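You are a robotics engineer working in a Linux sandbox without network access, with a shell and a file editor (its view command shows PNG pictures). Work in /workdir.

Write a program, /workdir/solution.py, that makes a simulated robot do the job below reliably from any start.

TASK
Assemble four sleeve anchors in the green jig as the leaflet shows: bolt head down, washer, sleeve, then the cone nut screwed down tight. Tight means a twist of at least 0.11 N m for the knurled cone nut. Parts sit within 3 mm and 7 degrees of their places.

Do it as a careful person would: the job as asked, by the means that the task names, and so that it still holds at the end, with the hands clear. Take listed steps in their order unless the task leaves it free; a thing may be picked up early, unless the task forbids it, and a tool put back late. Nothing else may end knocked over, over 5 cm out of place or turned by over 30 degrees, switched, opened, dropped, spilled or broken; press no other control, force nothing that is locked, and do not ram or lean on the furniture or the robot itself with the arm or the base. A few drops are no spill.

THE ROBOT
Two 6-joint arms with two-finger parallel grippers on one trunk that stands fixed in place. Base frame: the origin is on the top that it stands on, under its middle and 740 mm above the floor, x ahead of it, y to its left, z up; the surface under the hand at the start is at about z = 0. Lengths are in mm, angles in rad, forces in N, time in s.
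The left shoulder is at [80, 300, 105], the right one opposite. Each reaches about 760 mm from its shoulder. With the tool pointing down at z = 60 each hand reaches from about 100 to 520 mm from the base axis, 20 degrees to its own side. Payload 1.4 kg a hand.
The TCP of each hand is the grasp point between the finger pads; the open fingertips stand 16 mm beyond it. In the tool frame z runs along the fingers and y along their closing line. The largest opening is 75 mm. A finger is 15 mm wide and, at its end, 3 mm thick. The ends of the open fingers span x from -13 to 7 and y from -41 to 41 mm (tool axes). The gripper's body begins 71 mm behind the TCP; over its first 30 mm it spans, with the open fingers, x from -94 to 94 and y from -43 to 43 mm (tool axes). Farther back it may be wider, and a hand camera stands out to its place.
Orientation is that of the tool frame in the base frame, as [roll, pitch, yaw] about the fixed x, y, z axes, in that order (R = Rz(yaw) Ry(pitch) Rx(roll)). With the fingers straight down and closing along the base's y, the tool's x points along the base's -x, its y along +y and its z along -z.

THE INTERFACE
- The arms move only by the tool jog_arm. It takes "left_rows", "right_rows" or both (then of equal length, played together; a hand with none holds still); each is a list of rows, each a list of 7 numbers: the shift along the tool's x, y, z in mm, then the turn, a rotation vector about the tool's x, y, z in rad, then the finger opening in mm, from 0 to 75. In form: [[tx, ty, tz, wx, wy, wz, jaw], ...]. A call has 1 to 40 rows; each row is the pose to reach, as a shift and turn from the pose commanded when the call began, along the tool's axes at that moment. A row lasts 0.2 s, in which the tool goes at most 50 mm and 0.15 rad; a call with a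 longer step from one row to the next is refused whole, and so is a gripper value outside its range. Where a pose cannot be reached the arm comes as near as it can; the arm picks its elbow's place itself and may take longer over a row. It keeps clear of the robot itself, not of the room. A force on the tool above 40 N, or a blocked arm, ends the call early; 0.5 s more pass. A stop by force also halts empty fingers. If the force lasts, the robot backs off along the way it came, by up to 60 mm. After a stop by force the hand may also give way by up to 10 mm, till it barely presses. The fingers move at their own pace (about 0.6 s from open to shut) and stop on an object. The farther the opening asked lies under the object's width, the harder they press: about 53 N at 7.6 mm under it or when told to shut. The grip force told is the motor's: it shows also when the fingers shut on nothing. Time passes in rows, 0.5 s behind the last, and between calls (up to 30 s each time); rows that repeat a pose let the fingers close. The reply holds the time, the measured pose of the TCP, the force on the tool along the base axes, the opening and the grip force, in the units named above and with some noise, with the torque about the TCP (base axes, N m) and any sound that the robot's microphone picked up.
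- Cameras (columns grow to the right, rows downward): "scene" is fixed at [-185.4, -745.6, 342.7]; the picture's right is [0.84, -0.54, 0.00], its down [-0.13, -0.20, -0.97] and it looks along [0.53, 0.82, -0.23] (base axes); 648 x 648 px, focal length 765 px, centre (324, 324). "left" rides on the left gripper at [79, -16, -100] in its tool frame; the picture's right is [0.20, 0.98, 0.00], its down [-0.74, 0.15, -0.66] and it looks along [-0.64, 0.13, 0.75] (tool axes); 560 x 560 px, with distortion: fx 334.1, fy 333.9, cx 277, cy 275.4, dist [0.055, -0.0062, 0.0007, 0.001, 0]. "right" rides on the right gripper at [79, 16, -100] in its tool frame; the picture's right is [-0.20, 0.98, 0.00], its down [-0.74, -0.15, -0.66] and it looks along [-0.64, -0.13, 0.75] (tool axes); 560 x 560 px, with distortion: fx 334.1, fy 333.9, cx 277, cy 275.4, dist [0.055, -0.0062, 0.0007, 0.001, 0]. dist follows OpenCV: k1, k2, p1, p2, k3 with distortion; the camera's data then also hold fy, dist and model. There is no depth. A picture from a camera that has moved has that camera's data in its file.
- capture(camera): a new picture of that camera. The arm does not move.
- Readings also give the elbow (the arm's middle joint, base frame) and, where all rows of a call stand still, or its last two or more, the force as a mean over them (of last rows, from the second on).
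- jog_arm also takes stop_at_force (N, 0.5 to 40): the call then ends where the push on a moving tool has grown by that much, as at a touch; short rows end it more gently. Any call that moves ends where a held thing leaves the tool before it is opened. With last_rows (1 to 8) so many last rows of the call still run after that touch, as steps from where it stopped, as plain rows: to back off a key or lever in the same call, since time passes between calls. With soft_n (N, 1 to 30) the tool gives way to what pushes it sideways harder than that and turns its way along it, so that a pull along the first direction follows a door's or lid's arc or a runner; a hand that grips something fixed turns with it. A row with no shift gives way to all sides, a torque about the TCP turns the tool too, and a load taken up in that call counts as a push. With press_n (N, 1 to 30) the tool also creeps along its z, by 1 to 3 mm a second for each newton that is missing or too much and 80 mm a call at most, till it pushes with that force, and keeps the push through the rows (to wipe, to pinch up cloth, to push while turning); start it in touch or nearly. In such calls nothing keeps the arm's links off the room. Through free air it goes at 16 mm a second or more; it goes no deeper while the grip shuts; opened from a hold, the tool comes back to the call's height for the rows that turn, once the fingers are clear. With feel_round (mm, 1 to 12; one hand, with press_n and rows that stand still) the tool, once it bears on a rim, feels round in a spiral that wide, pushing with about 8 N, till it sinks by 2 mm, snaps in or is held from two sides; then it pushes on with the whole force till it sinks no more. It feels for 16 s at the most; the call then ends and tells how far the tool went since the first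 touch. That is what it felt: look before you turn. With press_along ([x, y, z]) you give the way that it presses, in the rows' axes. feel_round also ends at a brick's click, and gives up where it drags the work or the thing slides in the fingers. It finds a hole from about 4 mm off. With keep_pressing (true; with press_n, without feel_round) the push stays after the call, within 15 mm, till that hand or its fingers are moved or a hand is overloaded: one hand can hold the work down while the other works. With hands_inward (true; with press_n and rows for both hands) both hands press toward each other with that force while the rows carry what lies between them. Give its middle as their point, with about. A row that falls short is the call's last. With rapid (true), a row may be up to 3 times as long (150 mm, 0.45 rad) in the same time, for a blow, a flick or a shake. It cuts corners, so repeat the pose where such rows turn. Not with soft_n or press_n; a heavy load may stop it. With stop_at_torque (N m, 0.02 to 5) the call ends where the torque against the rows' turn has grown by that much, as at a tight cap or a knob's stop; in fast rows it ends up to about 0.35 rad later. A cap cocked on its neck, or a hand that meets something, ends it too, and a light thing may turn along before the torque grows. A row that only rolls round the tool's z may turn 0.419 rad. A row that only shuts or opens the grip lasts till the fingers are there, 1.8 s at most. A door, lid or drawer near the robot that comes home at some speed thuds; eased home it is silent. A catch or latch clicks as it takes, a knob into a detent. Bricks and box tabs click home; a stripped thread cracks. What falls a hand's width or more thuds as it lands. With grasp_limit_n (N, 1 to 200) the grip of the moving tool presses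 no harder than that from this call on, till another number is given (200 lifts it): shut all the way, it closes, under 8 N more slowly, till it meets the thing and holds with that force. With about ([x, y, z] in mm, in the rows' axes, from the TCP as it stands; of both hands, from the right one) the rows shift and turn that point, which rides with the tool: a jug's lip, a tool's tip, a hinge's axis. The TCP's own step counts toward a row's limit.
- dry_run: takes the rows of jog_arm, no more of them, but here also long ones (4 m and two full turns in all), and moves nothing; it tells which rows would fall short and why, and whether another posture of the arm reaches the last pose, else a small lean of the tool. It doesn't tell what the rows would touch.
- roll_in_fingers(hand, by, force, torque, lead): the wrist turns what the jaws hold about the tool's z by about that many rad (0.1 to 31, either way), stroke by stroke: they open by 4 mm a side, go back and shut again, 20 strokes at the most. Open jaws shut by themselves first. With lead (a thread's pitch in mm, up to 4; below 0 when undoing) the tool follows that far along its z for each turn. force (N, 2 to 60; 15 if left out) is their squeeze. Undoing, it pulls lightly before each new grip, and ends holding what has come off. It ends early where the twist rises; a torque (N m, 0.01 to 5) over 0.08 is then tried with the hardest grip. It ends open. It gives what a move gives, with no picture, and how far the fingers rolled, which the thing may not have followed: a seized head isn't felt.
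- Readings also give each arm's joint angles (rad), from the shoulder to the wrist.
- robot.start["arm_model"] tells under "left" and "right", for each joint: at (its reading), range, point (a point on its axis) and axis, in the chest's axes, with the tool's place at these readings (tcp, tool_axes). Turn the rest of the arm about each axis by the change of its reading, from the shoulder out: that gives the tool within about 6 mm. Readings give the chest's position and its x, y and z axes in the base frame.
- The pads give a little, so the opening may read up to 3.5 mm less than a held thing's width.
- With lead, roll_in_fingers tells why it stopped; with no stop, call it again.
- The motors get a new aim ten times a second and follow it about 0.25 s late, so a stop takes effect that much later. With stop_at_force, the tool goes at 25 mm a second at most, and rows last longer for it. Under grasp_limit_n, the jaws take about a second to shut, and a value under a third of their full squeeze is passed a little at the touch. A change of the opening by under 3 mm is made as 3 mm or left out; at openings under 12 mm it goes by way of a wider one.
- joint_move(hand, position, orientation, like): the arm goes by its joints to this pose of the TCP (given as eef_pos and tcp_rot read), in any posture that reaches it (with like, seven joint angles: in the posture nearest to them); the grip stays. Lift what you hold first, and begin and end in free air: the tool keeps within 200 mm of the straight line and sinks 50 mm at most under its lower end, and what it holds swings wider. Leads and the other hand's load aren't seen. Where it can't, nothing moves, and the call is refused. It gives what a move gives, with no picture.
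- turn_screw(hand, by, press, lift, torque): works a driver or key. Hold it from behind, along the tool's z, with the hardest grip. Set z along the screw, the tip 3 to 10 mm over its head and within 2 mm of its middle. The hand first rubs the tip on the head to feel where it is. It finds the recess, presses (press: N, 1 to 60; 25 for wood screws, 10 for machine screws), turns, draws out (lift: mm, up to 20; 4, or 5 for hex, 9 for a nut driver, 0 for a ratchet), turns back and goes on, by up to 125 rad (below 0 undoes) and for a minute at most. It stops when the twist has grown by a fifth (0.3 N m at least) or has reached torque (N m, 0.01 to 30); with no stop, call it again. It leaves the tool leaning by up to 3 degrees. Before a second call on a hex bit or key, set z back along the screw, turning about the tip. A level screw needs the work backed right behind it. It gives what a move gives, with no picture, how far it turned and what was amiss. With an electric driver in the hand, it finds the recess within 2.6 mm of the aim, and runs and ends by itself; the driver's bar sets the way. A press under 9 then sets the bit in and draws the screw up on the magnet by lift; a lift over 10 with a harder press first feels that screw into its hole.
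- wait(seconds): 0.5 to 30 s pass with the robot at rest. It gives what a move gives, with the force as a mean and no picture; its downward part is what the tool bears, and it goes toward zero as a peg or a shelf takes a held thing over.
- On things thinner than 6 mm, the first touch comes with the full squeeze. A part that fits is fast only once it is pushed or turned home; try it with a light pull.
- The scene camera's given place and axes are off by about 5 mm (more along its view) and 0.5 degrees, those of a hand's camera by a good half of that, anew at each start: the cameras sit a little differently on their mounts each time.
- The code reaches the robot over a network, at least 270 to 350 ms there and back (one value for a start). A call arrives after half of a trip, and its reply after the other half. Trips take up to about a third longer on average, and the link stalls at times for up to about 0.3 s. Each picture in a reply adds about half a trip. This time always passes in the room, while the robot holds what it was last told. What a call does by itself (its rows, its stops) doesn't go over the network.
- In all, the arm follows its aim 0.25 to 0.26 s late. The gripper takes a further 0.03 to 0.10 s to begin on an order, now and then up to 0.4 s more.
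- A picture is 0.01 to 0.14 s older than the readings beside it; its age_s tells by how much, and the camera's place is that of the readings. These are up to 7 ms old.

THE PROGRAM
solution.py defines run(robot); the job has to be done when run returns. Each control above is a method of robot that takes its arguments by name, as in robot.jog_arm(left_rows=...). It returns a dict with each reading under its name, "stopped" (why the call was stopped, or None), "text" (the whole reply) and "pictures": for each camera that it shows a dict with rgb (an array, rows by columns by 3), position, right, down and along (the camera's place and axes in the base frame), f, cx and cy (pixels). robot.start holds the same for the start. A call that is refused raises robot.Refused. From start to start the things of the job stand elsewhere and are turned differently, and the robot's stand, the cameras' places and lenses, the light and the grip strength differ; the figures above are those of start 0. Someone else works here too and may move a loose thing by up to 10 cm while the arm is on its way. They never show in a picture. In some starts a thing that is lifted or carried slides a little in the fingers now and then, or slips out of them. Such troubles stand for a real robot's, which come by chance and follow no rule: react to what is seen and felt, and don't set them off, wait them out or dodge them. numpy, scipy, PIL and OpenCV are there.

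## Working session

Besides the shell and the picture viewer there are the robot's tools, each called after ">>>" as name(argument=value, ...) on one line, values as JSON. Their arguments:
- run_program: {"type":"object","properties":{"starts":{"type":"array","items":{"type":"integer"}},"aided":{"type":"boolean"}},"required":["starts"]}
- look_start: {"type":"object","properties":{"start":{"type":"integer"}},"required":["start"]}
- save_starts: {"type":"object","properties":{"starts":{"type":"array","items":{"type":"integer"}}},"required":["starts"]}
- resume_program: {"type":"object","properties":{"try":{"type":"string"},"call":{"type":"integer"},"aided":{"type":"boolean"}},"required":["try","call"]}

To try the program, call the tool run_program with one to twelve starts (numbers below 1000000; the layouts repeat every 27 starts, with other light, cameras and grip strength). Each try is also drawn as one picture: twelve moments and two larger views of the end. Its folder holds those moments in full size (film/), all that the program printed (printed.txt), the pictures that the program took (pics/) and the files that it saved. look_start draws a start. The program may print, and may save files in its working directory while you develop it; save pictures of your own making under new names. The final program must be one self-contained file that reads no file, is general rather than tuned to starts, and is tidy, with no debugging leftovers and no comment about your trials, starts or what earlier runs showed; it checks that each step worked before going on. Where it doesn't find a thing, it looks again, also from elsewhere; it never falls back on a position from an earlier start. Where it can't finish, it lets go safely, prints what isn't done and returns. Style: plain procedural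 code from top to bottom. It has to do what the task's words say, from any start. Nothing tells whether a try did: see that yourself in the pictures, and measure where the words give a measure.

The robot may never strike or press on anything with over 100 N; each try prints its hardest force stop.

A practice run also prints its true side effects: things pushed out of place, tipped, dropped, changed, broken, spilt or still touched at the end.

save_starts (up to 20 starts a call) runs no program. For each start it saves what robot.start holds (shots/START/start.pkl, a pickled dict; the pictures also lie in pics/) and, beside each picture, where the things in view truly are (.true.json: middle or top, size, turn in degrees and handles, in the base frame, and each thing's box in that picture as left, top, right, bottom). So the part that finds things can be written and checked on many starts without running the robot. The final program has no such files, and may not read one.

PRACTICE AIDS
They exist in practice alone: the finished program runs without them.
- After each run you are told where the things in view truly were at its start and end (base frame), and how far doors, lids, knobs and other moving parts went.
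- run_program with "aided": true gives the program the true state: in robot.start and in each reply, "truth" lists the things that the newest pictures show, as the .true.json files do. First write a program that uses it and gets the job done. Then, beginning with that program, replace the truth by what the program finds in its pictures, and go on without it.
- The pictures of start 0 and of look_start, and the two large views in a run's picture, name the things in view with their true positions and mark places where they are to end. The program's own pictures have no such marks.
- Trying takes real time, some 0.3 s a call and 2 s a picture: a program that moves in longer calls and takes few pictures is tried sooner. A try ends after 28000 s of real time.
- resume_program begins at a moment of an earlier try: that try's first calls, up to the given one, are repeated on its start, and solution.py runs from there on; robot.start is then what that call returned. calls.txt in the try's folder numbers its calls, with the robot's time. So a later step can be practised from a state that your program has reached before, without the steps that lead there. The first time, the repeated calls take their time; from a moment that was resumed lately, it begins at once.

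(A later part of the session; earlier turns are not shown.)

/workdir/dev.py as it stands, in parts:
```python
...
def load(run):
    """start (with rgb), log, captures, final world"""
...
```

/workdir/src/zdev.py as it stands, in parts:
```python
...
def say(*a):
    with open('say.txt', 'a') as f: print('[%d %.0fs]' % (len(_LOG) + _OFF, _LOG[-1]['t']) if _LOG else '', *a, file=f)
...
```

```bash
cd /workdir; tail -30 /tmp/mon.txt | awk '{printf "%s ", $2}'; echo; grep -v "usual\|settle\|either" runs/014_start1/say.txt | cut -c1-170 | head -150
```

```text
900 906 902 899 901 903 908 912 908 924 936 935 935 937 938 937 717 722 717 717 719 741 740 642 634 605 470 466 341 341 
[26 69s] guess sleeve 0.79 4.0 0.86 1.0 [ 238. -110.   41.]
[26 69s] guess sleeve 0.87 4.1 0.76 1.0 [ 341. -146.   30.]
[26 69s] guess sleeve 0.81 4.0 0.79 1.0 [ 265. -216.   42.]
[26 69s] guess sleeve 0.87 3.5 0.69 1.0 [ 313. -208.   42.]
[26 69s] guess nut 0.39 3.0 0.36 -0.0 [193. -82.   9.]
[26 69s] guess nut 0.73 4.4 0.7 1.0 [256. -71.  23.]
[26 69s] guess nut 0.8 4.8 0.81 -0.0 [339. -95.  10.]
[26 69s] guess nut 0.74 3.9 0.82 1.0 [ 264. -157.   22.]
[26 69s] guess nut 0.39 3.0 0.36 -0.0 [193. -82.   9.]
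[26 69s] guess nut 0.76 2.9 0.85 0.0 [184. -91.  10.]
[26 69s] survey 12 [ 219.18  128.05    1.15  267.38  374.57   -1.61  262.59 -123.22   -1.58] [('bolt', 300.0, 402.0, 52.0), ('bolt', 302.0, 459.0, 52.0), ('bolt', 296.0, 
[26 69s] TAKE left bolt [296. 288.  52.] pitch 0 rating 1.98 
[29 89s] check bolt ['rack', 'jig'] [] [-0.03  0.58  0.07] 0.71 0.62
[32 95s] shut 10.7 [-1.32  0.08  0.71] [-0.6  0.7 -0.1]
[34 97s] grip [ 0.06 -0.05 -0.11] [ 0.13 -0.13 -2.04] 0.68 open 10.7
[34 97s] SEAT left bolt 0 1.84
[38 103s] grip [-0.11  0.15 -0.12] [ 0.01 -0.2  -1.03] 0.77 open 10.7
[41 107s] grip [ 0.27  0.21 -0.21] [-0.16  0.11  1.33] 0.76 open 10.7
[41 107s] inside [ 0.24 -0.18  0.91] [ 0.8 -1.4  0. ]
[42 109s] down [ 0.86  0.7  -0.32] [-0.8  0.1 -1.1]
[45 112s] sits bolt [-0.08  0.35 -0.04] 0.2 0.8 1.09
[45 112s] TAKE left bolt [298. 345.  52.] pitch 0 rating 1.98 
[47 117s] check bolt ['rack', 'jig'] [] [-0.02  0.03  0.05] 0.78 0.62
[50 123s] shut 10.7 [-1.45  0.46  0.07] [-1.4  0.4 -0.3]
[52 125s] grip [ 0.11  0.17 -0.73] [ 0.07  0.06 -1.74] 0.79 open 10.7
[52 125s] SEAT left bolt 1 1.85
[56 132s] grip [0.07 0.13 0.03] [-0.18  0.07  1.55] 0.76 open 10.7
[60 137s] grip [-0.07 -0.07  0.05] [-0.   -0.05 -0.11] 0.74 open 10.7
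[60 137s] inside [ 0.42 -0.16 -0.1 ] [ 0.5 -0.5 -0.3]
[61 139s] down [ 0.83  0.83 -0.13] [-1.   1.  -1.2]
[64 143s] sits bolt [-0.1   0.38  0.5 ] 0.3 0.79 1.04
[64 143s] TAKE left bolt [300. 402.  52.] pitch 0 rating 1.98 
[66 148s] check bolt ['rack', 'jig'] [] [ 0.   -0.07  0.02] 0.74 0.62
[68 153s] shut 10.7 [ 0.4  -1.18  0.01] [-1.3 -0.5  0.5]
[70 155s] grip [-0.83  0.5  -0.71] [-0.32 -0.17 -0.4 ] 0.74 open 10.7
[70 155s] SEAT left bolt 2 1.84
[74 162s] grip [-0.23 -0.16 -0.19] [ 0.15 -0.19 -0.34] 0.76 open 10.7
[77 166s] grip [ 0.56 -0.05 -0.22] [0.02 0.29 0.81] 0.76 open 10.7
[77 166s] inside [-0.12  0.24  0.75] [ 0.   0.7 -0.9]
[78 168s] down [ 0.06  0.13 -0.09] [-0.4  0.7  0. ]
[81 171s] sits bolt [-0.44  0.34 -0.13] 0.2 0.78 1.09
[81 171s] TAKE left bolt [301. 459.  52.] pitch 0 rating 1.98 
[83 176s] check bolt ['rack', 'jig'] [] [ 0.06  0.12 -0.  ] 0.77 0.62
[85 181s] shut 10.7 [-0.76  0.42  0.06] [ 0.6  0.5 -0.5]
[87 183s] grip [0.38 0.67 0.03] [-0.4   0.24 -2.31] 0.75 open 10.7
[87 183s] SEAT left bolt 3 1.85
[91 190s] grip [-0.12 -0.08 -0.07] [ 0.14 -0.25 -2.25] 0.69 open 10.7
[95 195s] grip [ 0.21  0.05 -0.28] [-0.02  0.05  2.82] 0.76 open 10.7
[95 195s] inside [ 0.2  -0.15  0.57] [-0.5 -0.9  0.5]
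[96 197s] down [ 0.36  0.32 -0.46] [ 0.5 -0.3  0.8]
[99 200s] sits bolt [-0.12  0.39  0.  ] 0.2 0.78 1.09
[99 200s] TAKE left washer [232. 290.  23.] pitch 0 rating 1.67 
[101 204s] check washer ['rack', 'jig'] [] [-0.13  0.2   0.07] 0.77 0.91
[103 206s] check washer ['rack', 'jig'] [] [-0.06  0.02  0.13] 0.65 0.9
[106 212s] shut 29.0 [ 0.12  0.07 -3.16] [-1.2  1.1 -0.5]
[108 214s] grip [ 0.03  0.02 -0.21] [-0.03 -1.04  0.  ] 0.72 open 29.0
[108 214s] SEAT left washer 0 1.8
[110 218s] grip [ 0.01  0.17 -0.02] [-0.06  0.41 -0.  ] 0.64 open 29.0
[110 218s] bolt under [-0.03 -0.16  0.  ] 0.73 0.87
[114 223s] grip [-0.   -0.04 -0.05] [-0.   -0.19 -0.  ] 0.68 open 29.0
[114 223s] inside [-0.47  0.56  1.04] [-0.3  0.   0.3]
[115 226s] down [-0.47 -0.29  0.46] [ 0.2 -0.5 -0.1]
[118 230s] sits washer [ 0.15  0.42 -0.35] 0.4 0.73 0.74
[118 230s] TAKE left washer [234. 347.  23.] pitch 0 rating 1.67 
[120 235s] check washer ['rack', 'jig'] [] [-0.17  0.02  0.02] 0.77 0.9
[122 237s] check washer ['rack', 'jig'] [] [-0.02 -0.06  0.05] 0.64 0.9
[125 243s] shut 28.4 [-0.69 -0.05 -3.61] [-1.3 -0.3 -0.7]
[127 245s] grip [ 0.32 -0.    0.11] [-0.02 -1.32 -0.  ] 0.75 open 28.4
[127 245s] SEAT left washer 1 1.82
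[129 250s] grip [ 0.07 -0.08  0.04] [-0.03 -0.18 -0.  ] 0.63 open 28.4
[129 250s] bolt under [-0.47  0.11  0.  ] 0.77 0.95
[134 258s] grip [ 0.14  0.11 -0.07] [-0.06  0.03 -0.  ] 0.74 open 28.4
[134 258s] inside [ 0.1   1.3  -0.34] [-0.9  0.4 -0.3]
[135 261s] down [-0.   -0.9   0.57] [ 0.4 -0.5  0.7]
[138 265s] sits washer [0.03 0.06 0.56] 0.2 0.69 0.75
[138 265s] TAKE left washer [236. 404.  23.] pitch 0 rating 1.67 
[140 270s] check washer ['rack'] [] [-0.22  0.09  0.03] 0.76 0.93
[142 272s] check washer ['rack'] [] [-0.05  0.09  0.03] 0.65 0.89
[145 278s] shut 27.8 [-0.23  0.3  -4.04] [-0.3 -0.2 -0.1]
[147 281s] grip [ 0.05 -0.12 -0.  ] [ 0.04 -1.02 -0.  ] 0.64 open 27.8
[147 281s] SEAT left washer 2 1.83
[149 285s] grip [ 1.11 -0.01  2.67] [0.03 0.8  0.  ] 0.65 open 27.8
[149 285s] bolt under [-0.53  0.32  0.  ] 0.75 0.85
[154 292s] grip [0.02 0.01 0.07] [-0.  -0.1 -0. ] 0.65 open 27.8
[154 292s] inside [-0.22  1.04 -0.84] [-0.3 -0.6 -1. ]
[155 296s] down [ 0.53  0.07 -0.2 ] [ 1.1 -0.5  0.9]
[158 299s] sits washer [-0.1   0.07  0.3 ] 0.1 0.67 0.75
[158 299s] TAKE left washer [238. 461.  23.] pitch 0 rating 1.67 
[160 304s] check washer ['rack'] [] [-0.   -0.09  0.06] 0.66 0.9
[162 306s] check washer ['rack'] [] [ 0.04 -0.06  0.05] 0.62 0.9
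[165 312s] shut 28.1 [ 0.2   0.45 -2.94] [ 0.9 -0.5  1.2]
[167 314s] grip [0.55 0.09 0.29] [ 0.    2.85 -0.  ] 0.62 open 28.1
[167 314s] SEAT left washer 3 1.72
[169 321s] grip [0.08 0.09 0.37] [-0.04 -2.81  0.  ] 0.63 open 28.1
[169 321s] bolt under [-0.09  0.17  0.  ] 0.76 0.91
[173 327s] grip [-0.05  0.01 -0.2 ] [-0.05 -0.51 -0.  ] 0.63 open 28.1
[173 327s] inside [-1.01  0.69  0.41] [-0.6  0.1 -0.4]
[174 330s] down [-0.45  0.12  1.  ] [0.5 0.6 1.4]
[177 334s] sits washer [ 0.47  0.71 -0.35] 0.4 0.67 0.75
[177 334s] TAKE left sleeve [ 238. -110.   41.] pitch -8 rating 1.82 
[179 342s] check sleeve ['board', 'jig'] [] [-0.45  0.13 -0.05] 0.79 1.01
[181 344s] check sleeve ['board', 'jig'] [] [ 0.11  0.13 -0.04] 0.79 1.01
[185 352s] shut 17.4 [-0.73 -0.22  0.24] [-0.6  0.3  2.3]
[186 354s] STOPPED stopped in row 6 (left hand): the held thing left the tool; the commanded pose is now the measured one
[186 354s] TROUBLE the sleeve has left the fingers
[193 373s] stock nut None [255. -71.  23.] 0.76 1.88
[193 373s] stock nut None [338. -95.  10.] 0.81 2.11
[193 373s] stock nut None [ 264. -157.   23.] 0.76 1.81
[193 373s] stock nut None [184. -91.  10.] 0.79 2.1
[193 373s] stock sleeve None [ 341. -146.   30.] 0.89 0.93
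[193 373s] stock sleeve None [ 265. -215.   42.] 0.83 2.02
[193 373s] stock sleeve None [ 313. -208.   42.] 0.89 1.98
[193 373s] stock washer 1 [208. 106.  31.] 0.0 0.0
[193 373s] stock washer 2 [229. 151.  31.] 0.0 0.0
[193 373s] stock washer 0 [188.  60.  31.] 0.0 0.0
[193 373s] stock washer 3 [249. 197.  31.] 0.0 0.0
[193 373s] guess sleeve 0.81 1.6 0.86 1.0 [ 236. -110.   42.]
[193 373s] TAKE right sleeve [ 236. -110.   42.] pitch 16 rating 1.98 
[195 380s] check sleeve ['board', 'jig', 'rack'] [] [-0.05 -0.06 -0.06] 0.74 1.01
[197 383s] check sleeve ['board', 'jig', 'rack'] [] [-0.13  0.06 -0.17] 0.76 1.01
[199 388s] shut 17.1 [0.38 1.43 0.6 ] [-0.9 -0.4  0.9]
[201 390s] grip [-0.23  0.03 -0.15] [-0.02  0.11  0.  ] 0.69 open 17.1
[201 390s] SEAT right sleeve 0 2.0
[203 393s] grip [ 0.3  -0.21 -0.08] [ 0.18  0.3  -0.05] 0.65 open 17.1
[203 393s] bolt under [-0.07 -0.31  0.  ] 0.77 0.64
[209 402s] grip [ 0.26 -0.21 -0.14] [ 0.22  0.27 -0.06] 0.7 open 17.1
[209 402s] inside [-0.74  0.31 -0.13] [0.7 1.4 0.2]
[210 406s] down [-0.17  0.55  2.08] [0.  1.5 0.3]
[213 409s] sits sleeve [0.07 0.34 0.61] 0.8 0.81 0.88
[213 409s] TAKE right sleeve [ 339. -146.   30.] pitch 24 rating 1.69 
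[215 413s] check sleeve ['board'] [] [ 0.49 -0.   -0.08] 0.89 1.01
[217 415s] check sleeve ['board'] [] [-0.4   0.03 -0.15] 0.88 1.01
[220 422s] shut 17.4 [ 1.19  0.26 -0.62] [-0.4 -0.2  0.2]
[222 424s] grip [-0.45  0.01 -0.76] [-0.09  0.19  0.04] 0.77 open 17.4
[222 424s] SEAT right sleeve 1 1.87
[224 428s] grip [0.19 0.02 0.03] [ 0.04  0.27 -0.02] 0.68 open 17.4
[224 428s] bolt under [-0.36 -0.4   0.  ] 0.8 0.64
[229 435s] grip [-0.31 -0.09  0.41] [ 0.08 -0.07 -0.03] 0.7 open 17.4
[229 435s] inside [ 8.97 -0.03  4.4 ] [1.7 2.5 4.3]
[231 438s] grip [ 0.18  0.05 -0.07] [-0.04  0.32  0.02] 0.71 open 17.4
[231 438s] bolt under [-0.48 -0.31  0.  ] 0.8 0.64
[235 444s] grip [-0.28 -0.02  0.23] [-0.03 -0.08  0.02] 0.71 open 17.4
[235 444s] inside [-0.31 -0.51 -1.33] [0.4 1.4 1.1]
[236 447s] down [ 0.05 -0.62 -0.67] [0.5 1.4 0.4]
[239 450s] sits sleeve [-0.25 -0.27 -0.6 ] 0.2 0.76 0.86
[239 450s] TAKE right sleeve [ 262. -215.   42.] pitch -24 rating 1.66 
[241 457s] check sleeve ['board'] [] [ 1.16 -0.36 -0.04] 0.83 0.7
[243 459s] check sleeve ['board'] [] [0.35 0.27 0.03] 0.79 0.95
[246 466s] shut 17.1 [-0.13  0.07 -0.79] [-0.7  1.1  0.3]
[248 468s] grip [-0.23  0.01 -0.39] [0.18 0.05 0.08] 0.73 open 17.1
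```

View /workdir/runs/014_start1/film.png

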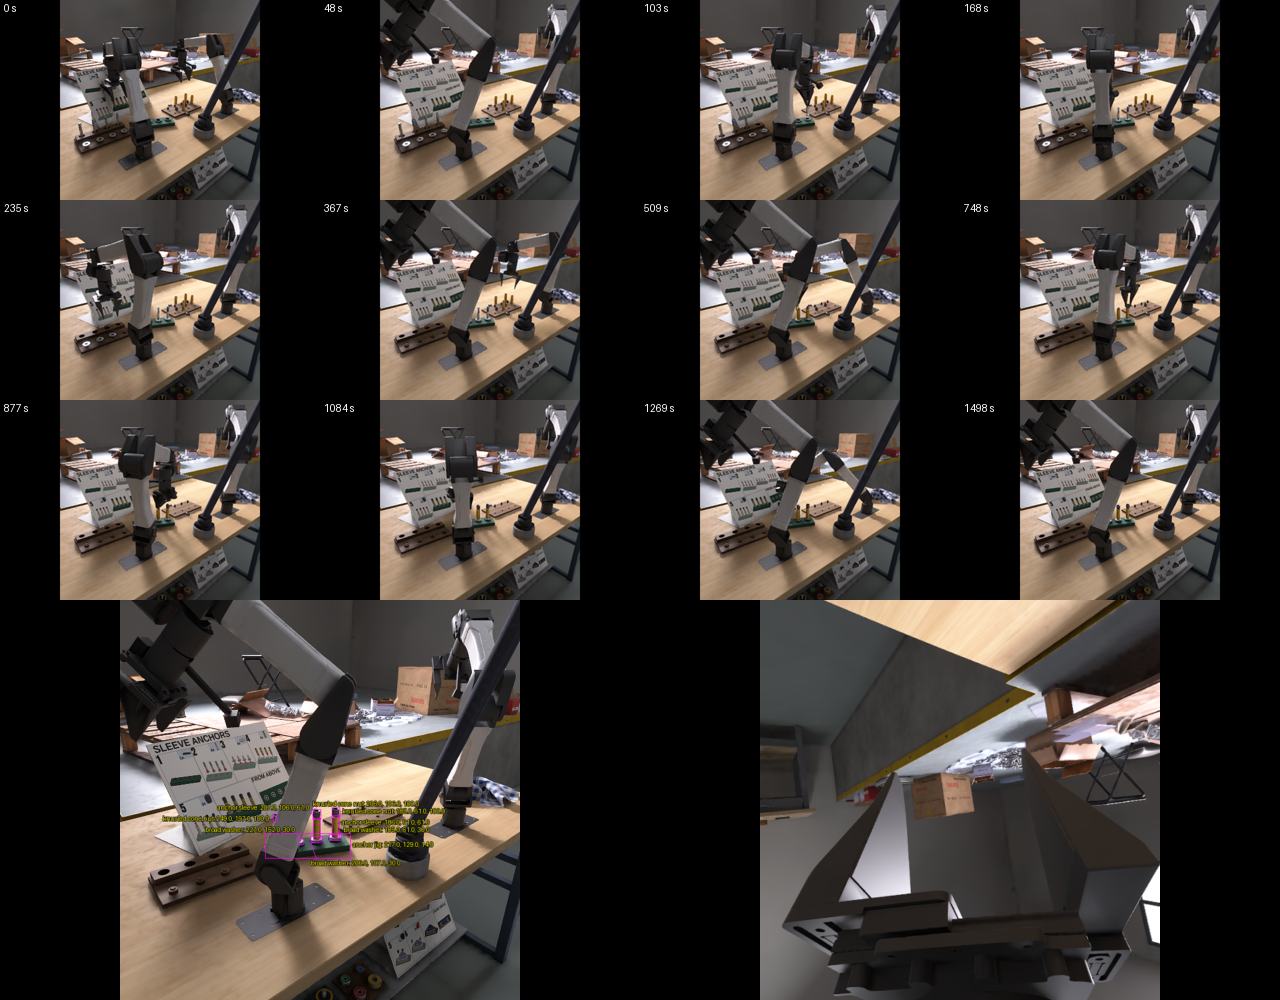

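```bash
cd /workdir; grep -v "usual\|settle\|either\|bolt under\| grip" runs/014_start1/say.txt | cut -c1-170 | awk -F'[][ ]' '$2>246' | head -150
```

```text
[248 468s] SEAT right sleeve 2 1.49
[256 482s] inside [-0.38 -0.89 -1.42] [2.  2.9 0.1]
[257 485s] down [0.36 0.74 2.07] [0.4 0.9 0.7]
[260 488s] sits sleeve [ 0.77 -0.66 -0.03] 0.6 0.74 0.71
[260 488s] TAKE right sleeve [ 309. -208.   42.] pitch 0 rating 1.98 relay
[262 495s] check sleeve ['board'] [] [ 1.16 -0.2  -0.11] 0.72 1.01
[264 497s] check sleeve ['board'] [] [ 0.12 -0.04 -0.19] 0.74 1.01
[266 502s] shut 17.1 [ 0.05 -0.4   0.54] [-0.4  0.5  1.6]
[268 504s] PUT right sleeve [290.  50.  29.] standing 1.98
[271 512s] put [-1.07 -0.15  0.28] [1.3 0.1 9. ]
[275 517s] check sleeve ['board', 'jig'] [] [ 0.5  -1.22 -0.01] 0.79 1.01
[275 517s] TAKE left sleeve [289.  49.  29.] pitch 8 rating 1.88 
[278 530s] check sleeve ['board', 'jig'] [] [-0.11 -0.12 -0.11] 0.79 1.01
[280 533s] check sleeve ['board', 'jig'] [] [ 0.1  -0.11  0.08] 0.81 1.01
[282 538s] shut 16.8 [-0.05 -0.85  0.41] [-0.8 -0.2 -0.4]
[284 540s] SEAT left sleeve 3 1.86
[289 549s] inside [-0.24  0.38 -0.67] [ 0.8 -0.8  1.7]
[290 552s] down [ 0.35 -0.3   0.84] [ 0.5  0.3 -0.1]
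[293 556s] sits sleeve [-0.29  0.04 -0.29] 0.3 0.83 0.86
[293 556s] TAKE left nut [253. -71.  23.] pitch 0 rating 1.65 
[295 561s] check nut ['board'] [] [ 0.5   0.49 -0.04] 0.77 1.04
[297 563s] check nut ['board'] [] [-0.22 -0.09 -0.03] 0.79 1.04
[300 569s] shut 17.7 [ 1.27 -0.07 -0.18] [ 0.   1.4 -0.3]
[302 571s] SEAT left nut 0 1.77
[307 582s] inside [ 0.08 -0.17  0.94] [ 1.6 -0.8  5.5]
[308 590s] first turn 2.09
[311 592s] sits nut [-0.26  0.74  7.57] 0.7 0.75 1.04
[311 592s] SCREW left 0 4.28
[313 599s] sits nut [0.24 0.48 7.98] 0.6 0.73 1.05
[316 611s] stroke 98.18 turned 4.26   [-1.37  1.23 17.65] [ 0.13 -0.09 96.16] [-0.3 -1.3  0.4] [-0.01 -0.02  0.05]
[319 620s] sits nut [-0.37  0.56  7.24] 0.4 0.74 1.05
[321 631s] stroke 97.44 turned 4.27   [ 0.58 -0.5  -0.31] [ 0.89 -0.15 95.26] [-0.4 -1.2  1.7] [ 0.04 -0.01  0.01]
[324 640s] sits nut [-0.28  0.78  5.71] 0.3 0.6 1.05
[327 651s] stroke 95.91 turned 4.27   [ 2.02 -1.61 -0.04] [ 0.69  0.38 94.3 ] [-0.2 -0.5  4.2] [0.04 0.04 0.04]
[330 661s] sits nut [-0.26  0.68  4.75] 0.1 0.72 1.05
[332 671s] stroke 94.95 turned 4.27   [ 0.82 -0.28 -0.3 ] [ 0.36  0.53 93.25] [-0.9 -2.   1.8] [0.03 0.   0.  ]
[335 680s] sits nut [-0.25  0.67  3.43] 0.2 0.69 1.05
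[337 690s] stroke 93.63 turned 4.27   [ 1.49 -0.52  0.18] [ 0.48  0.65 91.75] [-0.7 -1.7  2.5] [0.02 0.   0.01]
[340 699s] sits nut [-0.2   0.21  3.04] 0.3 0.71 1.05
[342 709s] stroke 93.24 turned 4.26   [ 0.57 -1.16  0.35] [ 0.75 -0.27 91.46] [ 0.7 -1.9  0.4] [-0.05 -0.03  0.01]
[345 718s] sits nut [-0.41  0.69  1.41] 0.5 0.76 1.05
[347 728s] stroke 91.61 turned 4.27   [ 0.9  -1.06  0.12] [ 0.49 -0.09 90.24] [-0.1 -1.2  1.4] [ 0.03 -0.04  0.03]
[350 737s] sits nut [-0.38  0.67  0.11] 0.2 0.73 1.05
[352 748s] STOPPED stopped in row 36 (left hand): the torque grew by the amount asked; the commanded pose is now the measured one
[352 748s] stroke 90.31 turned 2.04 hard BOUND [ 0.67 -0.31  0.58] [-0.62  0.37 90.17] [0.2 0.1 0.6] [ 0.02 -0.01  0.04]
[355 754s] sits nut [-0.27  0.83 -0.29] 0.7 0.7 1.05
[357 757s] STOPPED stopped in row 3 (left hand): the torque grew by the amount asked; the commanded pose is now the measured one
[357 757s] stroke 89.91 turned 0.03 hard BOUND [ 0.18 -0.55  0.41] [ 0.35 -0.29 89.87] [ 1.5 -1.1  1.5] [0.   0.   0.01]
[359 760s] TAKE right nut [ 261. -158.   23.] pitch 16 rating 1.33 
[362 769s] check nut ['board'] [] [0.22 0.08 0.03] 0.8 1.05
[364 771s] check nut ['board'] [] [-0.13 -0.05  0.02] 0.81 1.06
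[366 776s] shut 17.7 [ 0.25  0.09 -0.45] [0.5 1.1 1.3]
[368 778s] SEAT right nut 1 1.87
[375 789s] inside [ 0.03 -0.29  1.  ] [0.3 2.2 5.7]
[376 794s] first turn 1.22
[379 797s] sits nut [0.05 0.09 8.63] 0.4 0.85 1.06
[379 797s] SCREW left 1 4.28
[382 808s] sits nut [0.05 0.45 8.18] 0.5 0.67 1.05
[385 820s] stroke 98.38 turned 4.27   [-0.75  0.24 18.84] [ 0.37 -0.2  96.66] [-1.6  1.2  1.6] [-0.02 -0.01  0.03]
[388 829s] sits nut [-0.15  0.34  7.4 ] 0.2 0.7 1.05
[390 839s] stroke 97.6 turned 4.27   [-0.18 -0.19 -0.74] [ 0.78  0.03 95.2 ] [-0.7 -0.1  0.7] [0.04 0.   0.03]
[393 848s] sits nut [-0.33  0.35  6.35] 0.1 0.7 1.05
[395 858s] stroke 96.55 turned 4.26   [ 0.71 -0.07 -0.72] [ 0.81  0.1  94.06] [-0.4 -1.6  0.9] [-0.02  0.02  0.02]
[398 867s] sits nut [-0.26  0.37  5.14] 0.2 0.69 1.05
[400 877s] stroke 95.34 turned 4.27   [ 1.04 -0.7  -0.08] [ 0.93  0.35 93.71] [ 0.5 -1.3  1.4] [ 0.01 -0.01  0.03]
[403 886s] sits nut [-0.32  0.32  4.05] 0.2 0.7 1.05
[405 896s] stroke 94.25 turned 4.27   [ 0.58 -0.05 -0.72] [ 0.2   0.73 92.13] [ 0.2  1.6 -0.2] [ 0.   -0.03 -0.01]
[408 905s] sits nut [-0.51  0.28  2.84] 0.5 0.72 1.05
[410 915s] stroke 93.04 turned 4.27   [ 0.74 -0.28 -0.19] [ 0.57  0.45 91.38] [ 0.6 -0.1  0.2] [-0.04 -0.02  0.01]
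[413 924s] sits nut [-0.33  0.38  1.61] 0.3 0.63 1.05
[415 934s] stroke 91.81 turned 4.27   [-0.65  0.27 -0.16] [ 0.36  0.28 90.27] [-1.1  0.5  1. ] [-0.01 -0.01  0.03]
[418 943s] sits nut [-0.61  0.25  0.42] 0.6 0.66 1.05
[421 958s] STOPPED stopped in row 12 (left hand): the torque grew by the amount asked; the commanded pose is now the measured one
[421 958s] stroke 90.62 turned 2.96 hard BOUND [ 0.02 -0.02 -0.79] [-1.14  0.79 88.89] [ 0.2  1.8 -0.4] [-0.01  0.01  0.1 ]
[424 965s] sits nut [-0.42  0.22 -0.28] 0.3 0.71 1.05
[426 968s] STOPPED stopped in row 3 (left hand): the torque grew by the amount asked; the commanded pose is now the measured one
[426 968s] stroke 89.92 turned 0.04 hard BOUND [ 0.42 -0.46  0.63] [ 0.37 -1.01 90.41] [-0.1 -0.2  0.4] [ 0.   -0.02 -0.03]
[428 971s] TAKE left nut [182. -91.  10.] pitch -55 rating 1.83 relay
[430 976s] check nut ['board', 'jig'] [] [-0.17 -0.02  0.03] 0.72 1.06
[432 978s] check nut ['board', 'jig'] [] [ 0.46 -0.    0.14] 0.69 1.05
[434 984s] shut 18.0 [ 0.19 -0.67 -0.11] [ 0.6 -1.3 -0.4]
[436 986s] PUT left nut [280.  50.  10.] standing 1.96
[439 994s] put [-1.28 -0.93  0.05] [-0.4  1.2  3.3]
[443 998s] check nut ['jig', 'board'] [] [ 0.49 -0.09  0.09] 0.75 0.57
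[443 998s] TAKE left nut [280.  49.  10.] pitch 0 rating 1.98 
[445 1002s] check nut ['jig', 'board', 'rack'] [] [-0.35  0.   -0.04] 0.72 1.01
[447 1005s] check nut ['jig', 'board'] [] [ 0.15  0.09 -0.02] 0.77 1.04
[450 1012s] shut 18.0 [-0.33 -0.77  0.06] [0.8 0.4 1.5]
[452 1014s] SEAT left nut 2 1.94
[457 1021s] inside [ 0.44 -0.16  0.97] [ 0.7 -0.7  4.2]
[458 1028s] first turn 2.09
[461 1032s] sits nut [-0.28  0.31  8.01] 0.0 0.74 1.04
[461 1032s] SCREW left 2 4.36
[463 1042s] sits nut [-0.09  0.32  8.71] 0.3 0.75 1.04
[466 1054s] stroke 98.91 turned 4.35   [ 0.29  2.22 17.07] [ 0.26  0.05 97.55] [ 0.3 -1.1  4.9] [0.02 0.03 0.05]
[469 1063s] sits nut [-0.37  0.64  7.26] 0.3 0.68 1.06
[472 1075s] stroke 97.46 turned 4.35   [ 0.69 -1.67  0.31] [ 0.33  0.15 95.74] [ 1.1 -0.7  0.1] [ 0.01 -0.04  0.01]
[475 1084s] sits nut [0.02 0.44 6.16] 0.7 0.68 1.06
[477 1095s] stroke 96.36 turned 4.35   [ 0.6  -0.38 -1.21] [ 0.49  0.44 93.79] [-1.4 -0.5 -0.6] [ 0.01 -0.02  0.06]
[480 1104s] sits nut [-0.27  0.57  4.76] 0.4 0.67 1.06
[482 1114s] stroke 94.96 turned 4.35   [ 1.06 -1.01 -0.08] [ 0.5  -0.21 93.15] [-0.4 -0.8  6. ] [0.   0.07 0.05]
[485 1124s] sits nut [-0.24  0.42  3.81] 0.2 0.68 1.06
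[487 1134s] stroke 94.01 turned 4.35   [ 0.9  -1.1  -0.61] [ 0.85 -0.18 91.58] [-0.8 -1.   4.6] [-0.01  0.03  0.03]
[490 1144s] sits nut [-0.4   0.15  2.42] 0.5 0.65 1.05
[492 1154s] stroke 92.62 turned 4.35   [ 1.39 -0.63 -0.19] [ 0.75  0.   90.99] [-0.3 -1.9  4.1] [0.01 0.01 0.02]
[495 1164s] sits nut [-0.31  0.5   1.34] 0.7 0.66 1.05
[498 1176s] stroke 91.54 turned 4.35   [ 1.72 -1.34 -0.18] [ 0.33 -0.5  89.46] [ 0.3 -1.1  0.9] [-0.02  0.02  0.01]
[501 1184s] sits nut [-0.43  0.15  0.26] 0.3 0.68 1.06
[503 1194s] STOPPED stopped in row 29 (left hand): the torque grew by the amount asked; the commanded pose is now the measured one
[503 1194s] stroke 90.46 turned 1.54 hard BOUND [ 1.03 -1.28  0.18] [-0.66 -0.51 90.34] [ 1.1 -0.4  1.1] [-0.02  0.   -0.03]
[506 1199s] sits nut [-0.61  0.4   0.14] 0.2 0.67 1.06
[508 1202s] STOPPED stopped in row 4 (left hand): the torque grew by the amount asked; the commanded pose is now the measured one
[508 1202s] stroke 90.34 turned 0.06 hard BOUND [ 0.69 -0.67  0.04] [-0.87 -0.22 90.34] [ 1.3 -0.6  0.2] [0.   0.01 0.03]
[510 1205s] TAKE right nut [336. -96.  10.] pitch 90 rating 1.92 relay
[513 1215s] check nut ['board'] [] [0.66 0.12 0.01] 0.79 1.05
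[515 1217s] check nut ['board'] [] [-0.19  0.28 -0.03] 0.75 1.05
[517 1222s] shut 18.3 [-0.78 -0.01 -0.11] [-1.8 -0.9 -0.6]
[519 1224s] PUT right nut [290.  50.   9.] lying 1.92
[522 1232s] put [-0.43 -0.4  -0.35] [0.6 0.3 6.8]
[526 1237s] check nut ['board', 'jig'] [] [-0.36  0.16 -0.02] 0.76 1.05
[526 1237s] TAKE right nut [289.  50.   9.] pitch -55 rating 1.79 relay
[528 1246s] check nut ['jig', 'rack'] [] [-0.19  0.38 -0.  ] 0.83 1.06
[530 1248s] check nut ['jig', 'rack', 'board'] [] [-0.48  0.47  0.07] 0.86 1.05
[532 1253s] shut 18.0 [ 0.14  0.11 -0.58] [1.6 0.3 1.5]
[534 1255s] PUT right nut [320. 130.  10.] standing 1.96
[537 1266s] put [-0.    0.51 -0.58] [-0.5  0.   0.1]
[541 1271s] check nut ['jig'] [] [ 1.83 -0.7  -0.05] 0.78 0.57
[541 1271s] TAKE left nut [321. 130.  10.] pitch 0 rating 1.98 
[544 1283s] check nut ['rack', 'jig'] [] [0.2 0.3 0. ] 0.79 1.02
[546 1285s] check nut ['jig', 'rack'] [] [0.39 0.12 0.08] 0.82 1.04
[548 1290s] shut 18.0 [0.92 0.22 0.04] [ 0.8 -1.2  2.8]
[550 1292s] SEAT left nut 3 1.94
[555 1299s] inside [-0.03  0.5   1.29] [1.6 0.5 4.5]
[556 1306s] first turn 2.09
[559 1310s] sits nut [-0.35  0.14  8.71] 0.1 0.69 1.04
[559 1310s] SCREW left 3 4.28
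[561 1320s] sits nut [-0.    0.14  8.81] 0.1 0.72 1.04
[564 1332s] stroke 99.01 turned 4.27   [-0.25  1.28 18.06] [-0.13  0.47 98.08] [ 0.3 -1.3  3.5] [0.01 0.   0.03]
[567 1341s] sits nut [-0.26  0.47  7.28] 0.6 0.7 1.04
[569 1352s] stroke 97.48 turned 4.27   [ 0.74 -0.24  0.06] [ 0.17  0.47 96.07] [-1.8  0.   5.3] [-0.06  0.03  0.01]
[572 1361s] sits nut [-0.09  0.43  6.33] 0.5 0.65 1.04
[574 1371s] stroke 96.53 turned 4.26   [ 1.21 -0.38 -0.52] [ 0.24 -0.18 94.74] [ 1.1 -0.6  0.5] [ 0.   -0.01  0.01]
[577 1380s] sits nut [-0.3   0.45  5.29] 0.7 0.65 1.04
[580 1392s] stroke 95.49 turned 4.27   [ 1.91 -0.13 -0.61] [ 0.65 -0.16 93.87] [ 1.  -1.7  2.9] [ 0.01 -0.01  0.09]
[583 1401s] sits nut [-0.46  0.28  4.18] 0.4 0.67 1.04
[585 1411s] stroke 94.38 turned 4.27   [ 1.69  0.25 -0.27] [ 0.08  0.52 92.59] [ 0.1 -1.   4.5] [-0.04  0.01  0.04]
[588 1420s] sits nut [-0.44  0.35  2.56] 0.2 0.65 1.04
[590 1430s] stroke 92.76 turned 4.27   [ 0.59 -0.09 -0.25] [ 0.52  0.11 91.23] [ 0.  -0.6  0.6] [ 0.03 -0.03  0.04]
[593 1439s] sits nut [-0.19  0.29  0.97] 0.3 0.64 1.04
[595 1449s] stroke 91.17 turned 4.27   [ 0.76 -0.47 -0.65] [ 0.63 -0.22 89.42] [ 0.4 -0.3  2.5] [0.02 0.   0.  ]
```

```bash
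cd /workdir; for s in 0 4 6; do echo == $s; grep  "TAKE\|PUT\|TROUBLE\|STOPPED\|SOUND\|SCREW" runs/014_start$s/say.txt | grep -v "TAKE.*bolt\|TAKE.*washer" | cut -c1-130 | uniq -f2 ; done
```

```text
== 0
[181 329s] TAKE right sleeve [ 204. -165.   41.] pitch 16 rating 1.79 
[199 363s] TAKE right sleeve [ 236. -245.   41.] pitch 16 rating 1.79 
[219 397s] TAKE right sleeve [ 340. -220.   29.] pitch 16 rating 1.79 
[238 428s] TAKE right sleeve [ 280. -272.   41.] pitch 24 rating 1.69 
[257 460s] TAKE right nut [ 337. -171.   10.] pitch 8 rating 1.45 
[263 472s] TROUBLE the fingers missed the nut
[269 485s] TAKE right nut [ 226. -287.   22.] pitch 8 rating 1.47 
[279 509s] STOPPED stopped in row 21 (right hand): the held thing left the tool; the commanded pose is now the measured one
[279 509s] SOUND : [0.1, 0.1, 105.0]
[279 509s] TROUBLE the nut has left the fingers
[285 526s] TAKE right nut [ 384. -225.   10.] pitch 16 rating 1.97 
[303 564s] SCREW left 0 4.36
[345 729s] STOPPED stopped in row 15 (left hand): the torque grew by the amount asked; the commanded pose is now the measured one
[350 740s] STOPPED stopped in row 4 (left hand): the torque grew by the amount asked; the commanded pose is now the measured one
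[352 742s] TAKE right nut [ 338. -280.   11.] pitch 0 rating 0.47 
[371 781s] SCREW left 1 4.36
[414 947s] STOPPED stopped in row 12 (left hand): the torque grew by the amount asked; the commanded pose is now the measured one
[419 958s] STOPPED stopped in row 5 (left hand): the torque grew by the amount asked; the commanded pose is now the measured one
[421 961s] TAKE right nut [ 338. -307.   10.] pitch 90 rating 1.92 relay
[430 980s] PUT right nut [250. -20.   9.] lying 1.92
[431 984s] STOPPED stopped in row 11 (right hand): the held thing left the tool; the commanded pose is now the measured one
[431 984s] TROUBLE the nut has left the fingers
[439 999s] TROUBLE no nut can be taken
== 4
[177 325s] TAKE left sleeve [266. -83.  41.] pitch 8 rating 1.87 
[194 358s] TAKE left sleeve [ 298. -135.   42.] pitch 24 rating 1.69 
[214 391s] TAKE right sleeve [ 360. -198.   10.] pitch -55 rating 1.6 relay
[223 410s] PUT right sleeve [ 140. -130.   29.] standing 1.9
[224 418s] TROUBLE the arm did not get there: None
[229 428s] PUT right sleeve [ 140. -130.   29.] standing 1.64
[230 437s] TROUBLE the arm did not get there: None
[235 449s] PUT right sleeve [ 140. -130.   29.] standing 1.64
[238 462s] TROUBLE the sleeve does not reach the table
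[243 475s] PUT right sleeve [ 140. -130.   29.] standing 1.64
[246 486s] TROUBLE the sleeve does not reach the table
[251 497s] PUT right sleeve [ 140. -130.   29.] standing 1.64
[254 507s] TROUBLE the sleeve does not reach the table
[260 528s] PUT right sleeve [ 140. -130.   29.] standing 1.64
[262 546s] TROUBLE the arm did not get there: None
[267 560s] PUT right sleeve [ 140. -130.   29.] standing 1.64
[270 571s] TROUBLE the sleeve does not reach the table
[275 585s] PUT right sleeve [ 140. -130.   29.] standing 1.64
[276 594s] TROUBLE the arm did not get there: None
[281 607s] PUT right sleeve [350. -20.  29.] standing 1.61
[288 625s] TAKE left sleeve [352. -18.  29.] pitch 8 rating 1.88 
[308 663s] TAKE left nut [227. -40.  22.] pitch 0 rating 1.64 
[329 700s] SCREW left 0 4.28
[370 859s] STOPPED stopped in row 6 (left hand): the torque grew by the amount asked; the commanded pose is now the measured one
[375 869s] STOPPED stopped in row 4 (left hand): the torque grew by the amount asked; the commanded pose is now the measured one
[377 872s] TAKE left nut [314. -73.  22.] pitch 0 rating 1.65 
[380 878s] TROUBLE the arm did not get there: None
[387 896s] TAKE left nut [314. -74.  22.] pitch 0 rating 1.75 
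[408 944s] SCREW left 1 4.28
[448 1096s] STOPPED stopped in row 18 (left hand): the torque grew by the amount asked; the commanded pose is now the measured one
[453 1105s] STOPPED stopped in row 5 (left hand): the torque grew by the amount asked; the commanded pose is now the measured one
[458 1111s] STOPPED stopped in row 4 (left hand): the torque grew by the amount asked; the commanded pose is now the measured one
[460 1114s] TAKE right nut [ 339. -147.   11.] pitch 0 rating 1.97 relay
[471 1137s] PUT right nut [320.  70.  10.] standing 1.98
[478 1150s] TAKE left nut [321.  71.  10.] pitch 0 rating 1.98 
[496 1186s] SCREW left 3 4.28
[537 1344s] STOPPED stopped in row 30 (left hand): the torque grew by the amount asked; the commanded pose is now the measured one
[542 1355s] STOPPED stopped in row 4 (left hand): the torque grew by the amount asked; the commanded pose is now the measured one
== 6
[171 319s] TAKE left sleeve [ 343. -112.   29.] pitch 24 rating 1.69 
[190 349s] TAKE left sleeve [ 285. -132.   41.] pitch -24 rating 1.69 
[209 381s] TAKE right sleeve [ 346. -165.   29.] pitch 24 rating 1.69 
[229 422s] TAKE right sleeve [ 283. -288.    9.] pitch 56 rating 1.69 relay
[238 440s] PUT right sleeve [ 150. -150.   29.] standing 1.94
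[245 456s] TAKE left sleeve [ 153. -148.   29.] pitch 16 rating 1.79 
[265 494s] TAKE left nut [239. -67.  22.] pitch 0 rating 1.53 
[283 525s] SCREW left 0 4.28
[323 680s] STOPPED stopped in row 18 (left hand): the torque grew by the amount asked; the commanded pose is now the measured one
[328 689s] STOPPED stopped in row 3 (left hand): the torque grew by the amount asked; the commanded pose is now the measured one
[333 695s] STOPPED stopped in row 4 (left hand): the torque grew by the amount asked; the commanded pose is now the measured one
[338 702s] STOPPED stopped in row 7 (left hand): the torque grew by the amount asked; the commanded pose is now the measured one
[340 705s] TAKE right nut [ 264. -187.   22.] pitch 0 rating 1.65 relay
[349 724s] PUT right nut [180.  30.  10.] standing 1.94
[356 735s] TAKE left nut [179.  31.  10.] pitch 8 rating 1.85 
[375 773s] SCREW left 1 4.28
[415 927s] STOPPED stopped in row 24 (left hand): the torque grew by the amount asked; the commanded pose is now the measured one
[420 937s] STOPPED stopped in row 3 (left hand): the torque grew by the amount asked; the commanded pose is now the measured one
[427 945s] TAKE right nut [ 268. -265.    9.] pitch -55 rating 1.8 relay
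[430 956s] TROUBLE the nut is not where it was
[436 969s] TAKE right nut [ 208. -480.    9.] pitch 61 rating 1.88 relay
[438 980s] TROUBLE the nut is not where it was
[444 994s] TAKE right nut [ 258. -267.    9.] pitch 68 rating 1.91 relay
[452 1010s] PUT right nut [180.  30.  10.] standing 1.93
[459 1025s] TAKE left nut [181.  32.  10.] pitch 8 rating 1.98 
[478 1062s] SCREW left 2 4.19
[519 1219s] STOPPED stopped in row 30 (left hand): the torque grew by the amount asked; the commanded pose is now the measured one
[525 1233s] STOPPED stopped in row 7 (left hand): the torque grew by the amount asked; the commanded pose is now the measured one
[530 1239s] STOPPED stopped in row 4 (left hand): the torque grew by the amount asked; the commanded pose is now the measured one
[532 1242s] TAKE left nut [354. -71.   9.] pitch 120 rating 1.42 relay
[541 1257s] PUT left nut [ 390. -120.    9.] lying 1.86
[542 1262s] STOPPED stopped in row 12 (left hand): the held thing left the tool; the commanded pose is now the measured one
[542 1262s] TROUBLE the nut has left the fingers
[549 1279s] TROUBLE no nut can be taken
```

```bash
cd /workdir; cat > calls.py <<'EOF'
"""calls.py RUN a b : list calls with true pose etc."""
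import sys,pickle,numpy as np,re
np.set_printoptions(precision=2,suppress=True,linewidth=200)
run,a,b=sys.argv[1],int(sys.argv[2]),int(sys.argv[3])
st,L,W=pickle.load(open(f'/workdir/runs/{run}/log.pkl','rb'))[:3];off=st.get('offset',0)
S={}
for l in open(f'/workdir/runs/{run}/say.txt'):
    m=re.match(r'\[(\d+) ',l)
    if m and 'usual' not in l: S.setdefault(int(m[1]),[]).append(l.rstrip()[:170])
for i in range(a,b+1):
    e=L[i-1-off];r=e['reply']
    if e['name']=='capture': print(i,'capture',e['args']['camera'])
    else:
        h=[k[:-5] for k in e['args'] if k.endswith('_rows')][0];rows=np.array(e['args'][h+'_rows'])
        first=r['text'].split('\n')[0]
        extra=[x for x in r['text'].split('\n') if not re.match(r'(t|left_|right_|chest)',x)]
        print(i,'%.0fs'%r['t'],h,len(rows),'rows',rows[-1],'pos',np.array(r[h+'_eef_pos']),'q',np.array(r[h+'_joint angles'])[[0,1,3,4,5,6]],'F',np.array(r[h+'_contact_force']),'open',r[h+'_opening'],' | '.join(extra)[:300])
    for l in S.get(i,[]): print('     ',l)
EOF
python calls.py 014_start4 223 240; python calls.py 014_start4 377 382
```

```text
223 capture right
      [223 410s] grip [-1.18 -0.28 -0.67] [ 0.26 -0.59  0.37] 0.78 open 17.2
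      [223 410s] PUT right sleeve [ 140. -130.   29.] standing 1.9
224 418s right 33 rows [ 143.49   65.16 -140.17   -0.61    0.31    2.79    0.  ] pos [ 148.6 -139.9   99.7] q [ 2.09 -0.34  2.66  1.07  2.51 -1.01] F [ 0.8 -0.2 -0.5] open 17.2 right hand out of reach, approached as far as the arm can: row 31 (row 31: the arm would meet the robot's body; short by 5.0 mm and 0.122 rad) | right joints allow a turn about the tool's z of: [0.873, 0.0]
      [224 418s] TROUBLE the arm did not get there: None
225 421s right 9 rows [ 71.87 -19.85 -52.42  -0.     0.    -0.     0.  ] pos [ 147.4 -138.   189.2] q [ 2.09 -0.46  2.35  1.5   2.51 -1.02] F [ 1.4  0.5 -1. ] open 17.2 right joints allow a turn about the tool's z of: [3.665, -0.175]
226 425s right 18 rows [-40.02  35.36 -26.72  -0.64  -0.47   1.59   0.  ] pos [ 110.4 -179.4  166.2] q [ 1.49 -0.55  2.06  1.44  1.77 -0.15] F [-0.1  0.5  0.4] open 17.2 right joints allow a turn about the tool's z of: [2.618, -1.396]
227 capture right
228 428s right 5 rows [-7.27  0.39 -0.35  0.01  0.02  0.38  0.  ] pos [ 108.9 -173.4  167.9] q [ 1.4  -0.52  2.02  1.44  1.76  0.13] F [-0.6  0.1 -0.9] open 17.2 right joints allow a turn about the tool's z of: [2.094, -1.745]
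229 capture right
      [229 428s] stock nut None [ 339. -146.   11.] 0.0 0.0
      [229 428s] stock nut None [ 275. -204.   23.] 0.0 0.0
      [229 428s] either 0.77 0.57
      [229 428s] stock nut None [227. -39.  22.] 0.77 1.35
      [229 428s] stock nut None [314. -73.  22.] 0.0 0.0
      [229 428s] stock sleeve 0 [197. 112.  62.] 0.0 0.0
      [229 428s] stock sleeve 1 [234. 145.  62.] 0.0 0.0
      [229 428s] stock sleeve None [ 348. -264.   10.] 0.0 0.0
      [229 428s] stock washer 2 [271. 179.  31.] 0.0 0.0
      [229 428s] stock washer 3 [308. 212.  31.] 0.0 0.0
      [229 428s] PUT right sleeve [ 140. -130.   29.] standing 1.64
230 437s right 24 rows [-24.78  -5.27  82.63   0.75   0.5   -2.18   0.  ] pos [ 147.6 -148.7  104.8] q [ 2.11 -0.3   2.62  1.22  2.46 -1.04] F [1.3 0.1 1.9] open 17.2 right hand out of reach, approached as far as the arm can: row 23 (row 23: the arm would meet the robot's body; short by 7.0 mm and 0.087 rad) | right joints allow a turn about the tool's z of: [1.047, -0.175]
      [230 437s] TROUBLE the arm did not get there: None
231 439s right 6 rows [ 45.77  -1.1  -31.92  -0.    -0.    -0.     0.  ] pos [ 148.4 -149.6  159.7] q [ 2.12 -0.41  2.45  1.49  2.46 -1.05] F [ 0.3  0.5 -1.2] open 17.2 right joints allow a turn about the tool's z of: [3.665, -0.175]
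232 446s right 31 rows [-18.15  34.51 -38.06  -1.15  -0.29   2.89   0.  ] pos [ 115.2 -194.1  168. ] q [ 0.85 -0.68  2.09  1.45  1.53  0.52] F [-0.9 -0.9 -0.7] open 17.2 right joints allow a turn about the tool's z of: [1.047, -2.443]
233 capture right
234 449s right 4 rows [ 6.59 15.98  2.17  0.12 -0.06  0.1   0.  ] pos [ 102.9 -179.   166.4] q [ 1.16 -0.64  2.07  1.47  1.73  0.92] F [ 0.3  0.2 -0.7] open 17.2 right joints allow a turn about the tool's z of: [0.873, -2.443]
235 capture right
      [235 449s] stock nut None [ 339. -146.   11.] 0.0 0.0
      [235 449s] either 0.84 0.66
      [235 449s] stock nut None [ 276. -204.   23.] 0.84 2.15
      [235 449s] either 0.71 0.6
      [235 449s] stock nut None [226. -39.  22.] 0.71 2.14
      [235 449s] stock nut None [314. -72.  22.] 0.0 0.0
      [235 449s] stock sleeve 0 [195. 112.  62.] 0.0 0.0
      [235 449s] stock sleeve 1 [233. 145.  62.] 0.0 0.0
      [235 449s] stock sleeve None [ 349. -263.   10.] 0.0 0.0
      [235 449s] stock washer 2 [270. 179.  31.] 0.0 0.0
      [235 449s] stock washer 3 [307. 212.  31.] 0.0 0.0
      [235 449s] PUT right sleeve [ 140. -130.   29.] standing 1.64
236 460s right 33 rows [-22.82  26.18  83.1   -1.04  -0.04   2.79   0.  ] pos [ 139.  -136.3  100.4] q [ 2.12 -0.31  2.61  1.14  2.45 -1.07] F [-0.2  0.7  0.2] open 17.2 right hand out of reach, approached as far as the arm can: row 32 (row 32: the arm would meet the robot's body; short by 6.0 mm and 0.122 rad) | right joints allow a turn about the tool's z of: [1.047, -0.524]
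237 capture right
      [237 460s] grip [0.11 0.16 0.35] [-0.04  0.33 -0.05] 0.68 open 17.2
238 462s right 11 rows [-37.82   4.25  26.81   0.01   0.05  -0.16   0.  ] pos [ 139.  -136.4  100.4] q [ 2.12 -0.31  2.61  1.14  2.45 -1.07] F [-0.3  1.1 -0.1] open 17.2 right hand out of reach, approached as far as the arm can: row 2 (row 2: the arm would meet the robot's body; short by 7.0 mm and 0.035 rad) | right joints allow a turn about the tool's z of: [1.047, -0.524]
      [238 462s] put [-3.68  5.75 43.76] [-0.3  1.1 -0.1]
      [238 462s] TROUBLE the sleeve does not reach the table
239 465s right 8 rows [ 60.55  -6.62 -45.35  -0.     0.    -0.     0.  ] pos [ 139.5 -136.1  174.7] q [ 2.12 -0.43  2.37  1.49  2.45 -1.08] F [ 0.7 -0.2 -1.6] open 17.2 right joints allow a turn about the tool's z of: [3.665, -0.175]
240 472s right 29 rows [-36.57  15.46 -35.98  -0.91  -0.04   2.76   0.  ] pos [  93.5 -163.4  170.1] q [ 1.39 -0.52  2.    1.49  1.82  0.9 ] F [ 0.9  0.1 -0.3] open 17.2 right joints allow a turn about the tool's z of: [0.873, -2.269]
377 872s left 4 rows [  1.31  -1.01 -34.19  -0.    -0.    -0.    30.34] pos [199.4  97.2 147.2] q [ 0.78 -0.21  1.93  1.38  1.54  1.92] F [-0.8  1.8 -1. ] open 30.0 left joints allow a turn about the tool's z of: [4.189, 0.0]
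      [377 872s] TAKE left nut [314. -73.  22.] pitch 0 rating 1.65
378 876s left 10 rows [ 120.37 -179.4    47.44    0.01    0.      0.59   44.34] pos [317.  -95.5 111.3] q [0.89 0.8  0.76 1.49 1.54 1.44] F [-3.3  2.4 -3. ] open 44.1 left joints allow a turn about the tool's z of: [0.0, -0.524]
379 capture left
      [379 876s] either 0.8 0.39
      [379 876s] check nut ['board', 'jig'] [] [-0.7  -0.27 -0.11] 0.8 1.02
380 878s left 3 rows [ 0.55 11.78 30.47 -0.04  0.    0.   44.34] pos [305.1 -80.4  77.7] q [0.89 0.76 0.97 1.4  1.54 1.44] F [ 2.3 -2.9  0.7] open 44.1 left joints allow a turn about the tool's z of: [0.698, -0.524]
      [380 878s] TROUBLE the arm did not get there: None
381 879s left 1 rows [ 0.   0.  -0.  -0.   0.   0.  54.1] pos [305.2 -79.8  78.4] q [0.89 0.75 0.98 1.4  1.54 1.44] F [-0.2  0.3 -0.2] open 54.2 left joints allow a turn about the tool's z of: [0.698, -0.524]
382 881s left 3 rows [  0.48   0.02 -21.85  -0.     0.    -0.    54.1 ] pos [304.9 -80.1 101.2] q [0.89 0.76 0.88 1.48 1.54 1.44] F [-1.7  2.6 -1.4] open 54.2 left joints allow a turn about the tool's z of: [0.175, -0.524]
```

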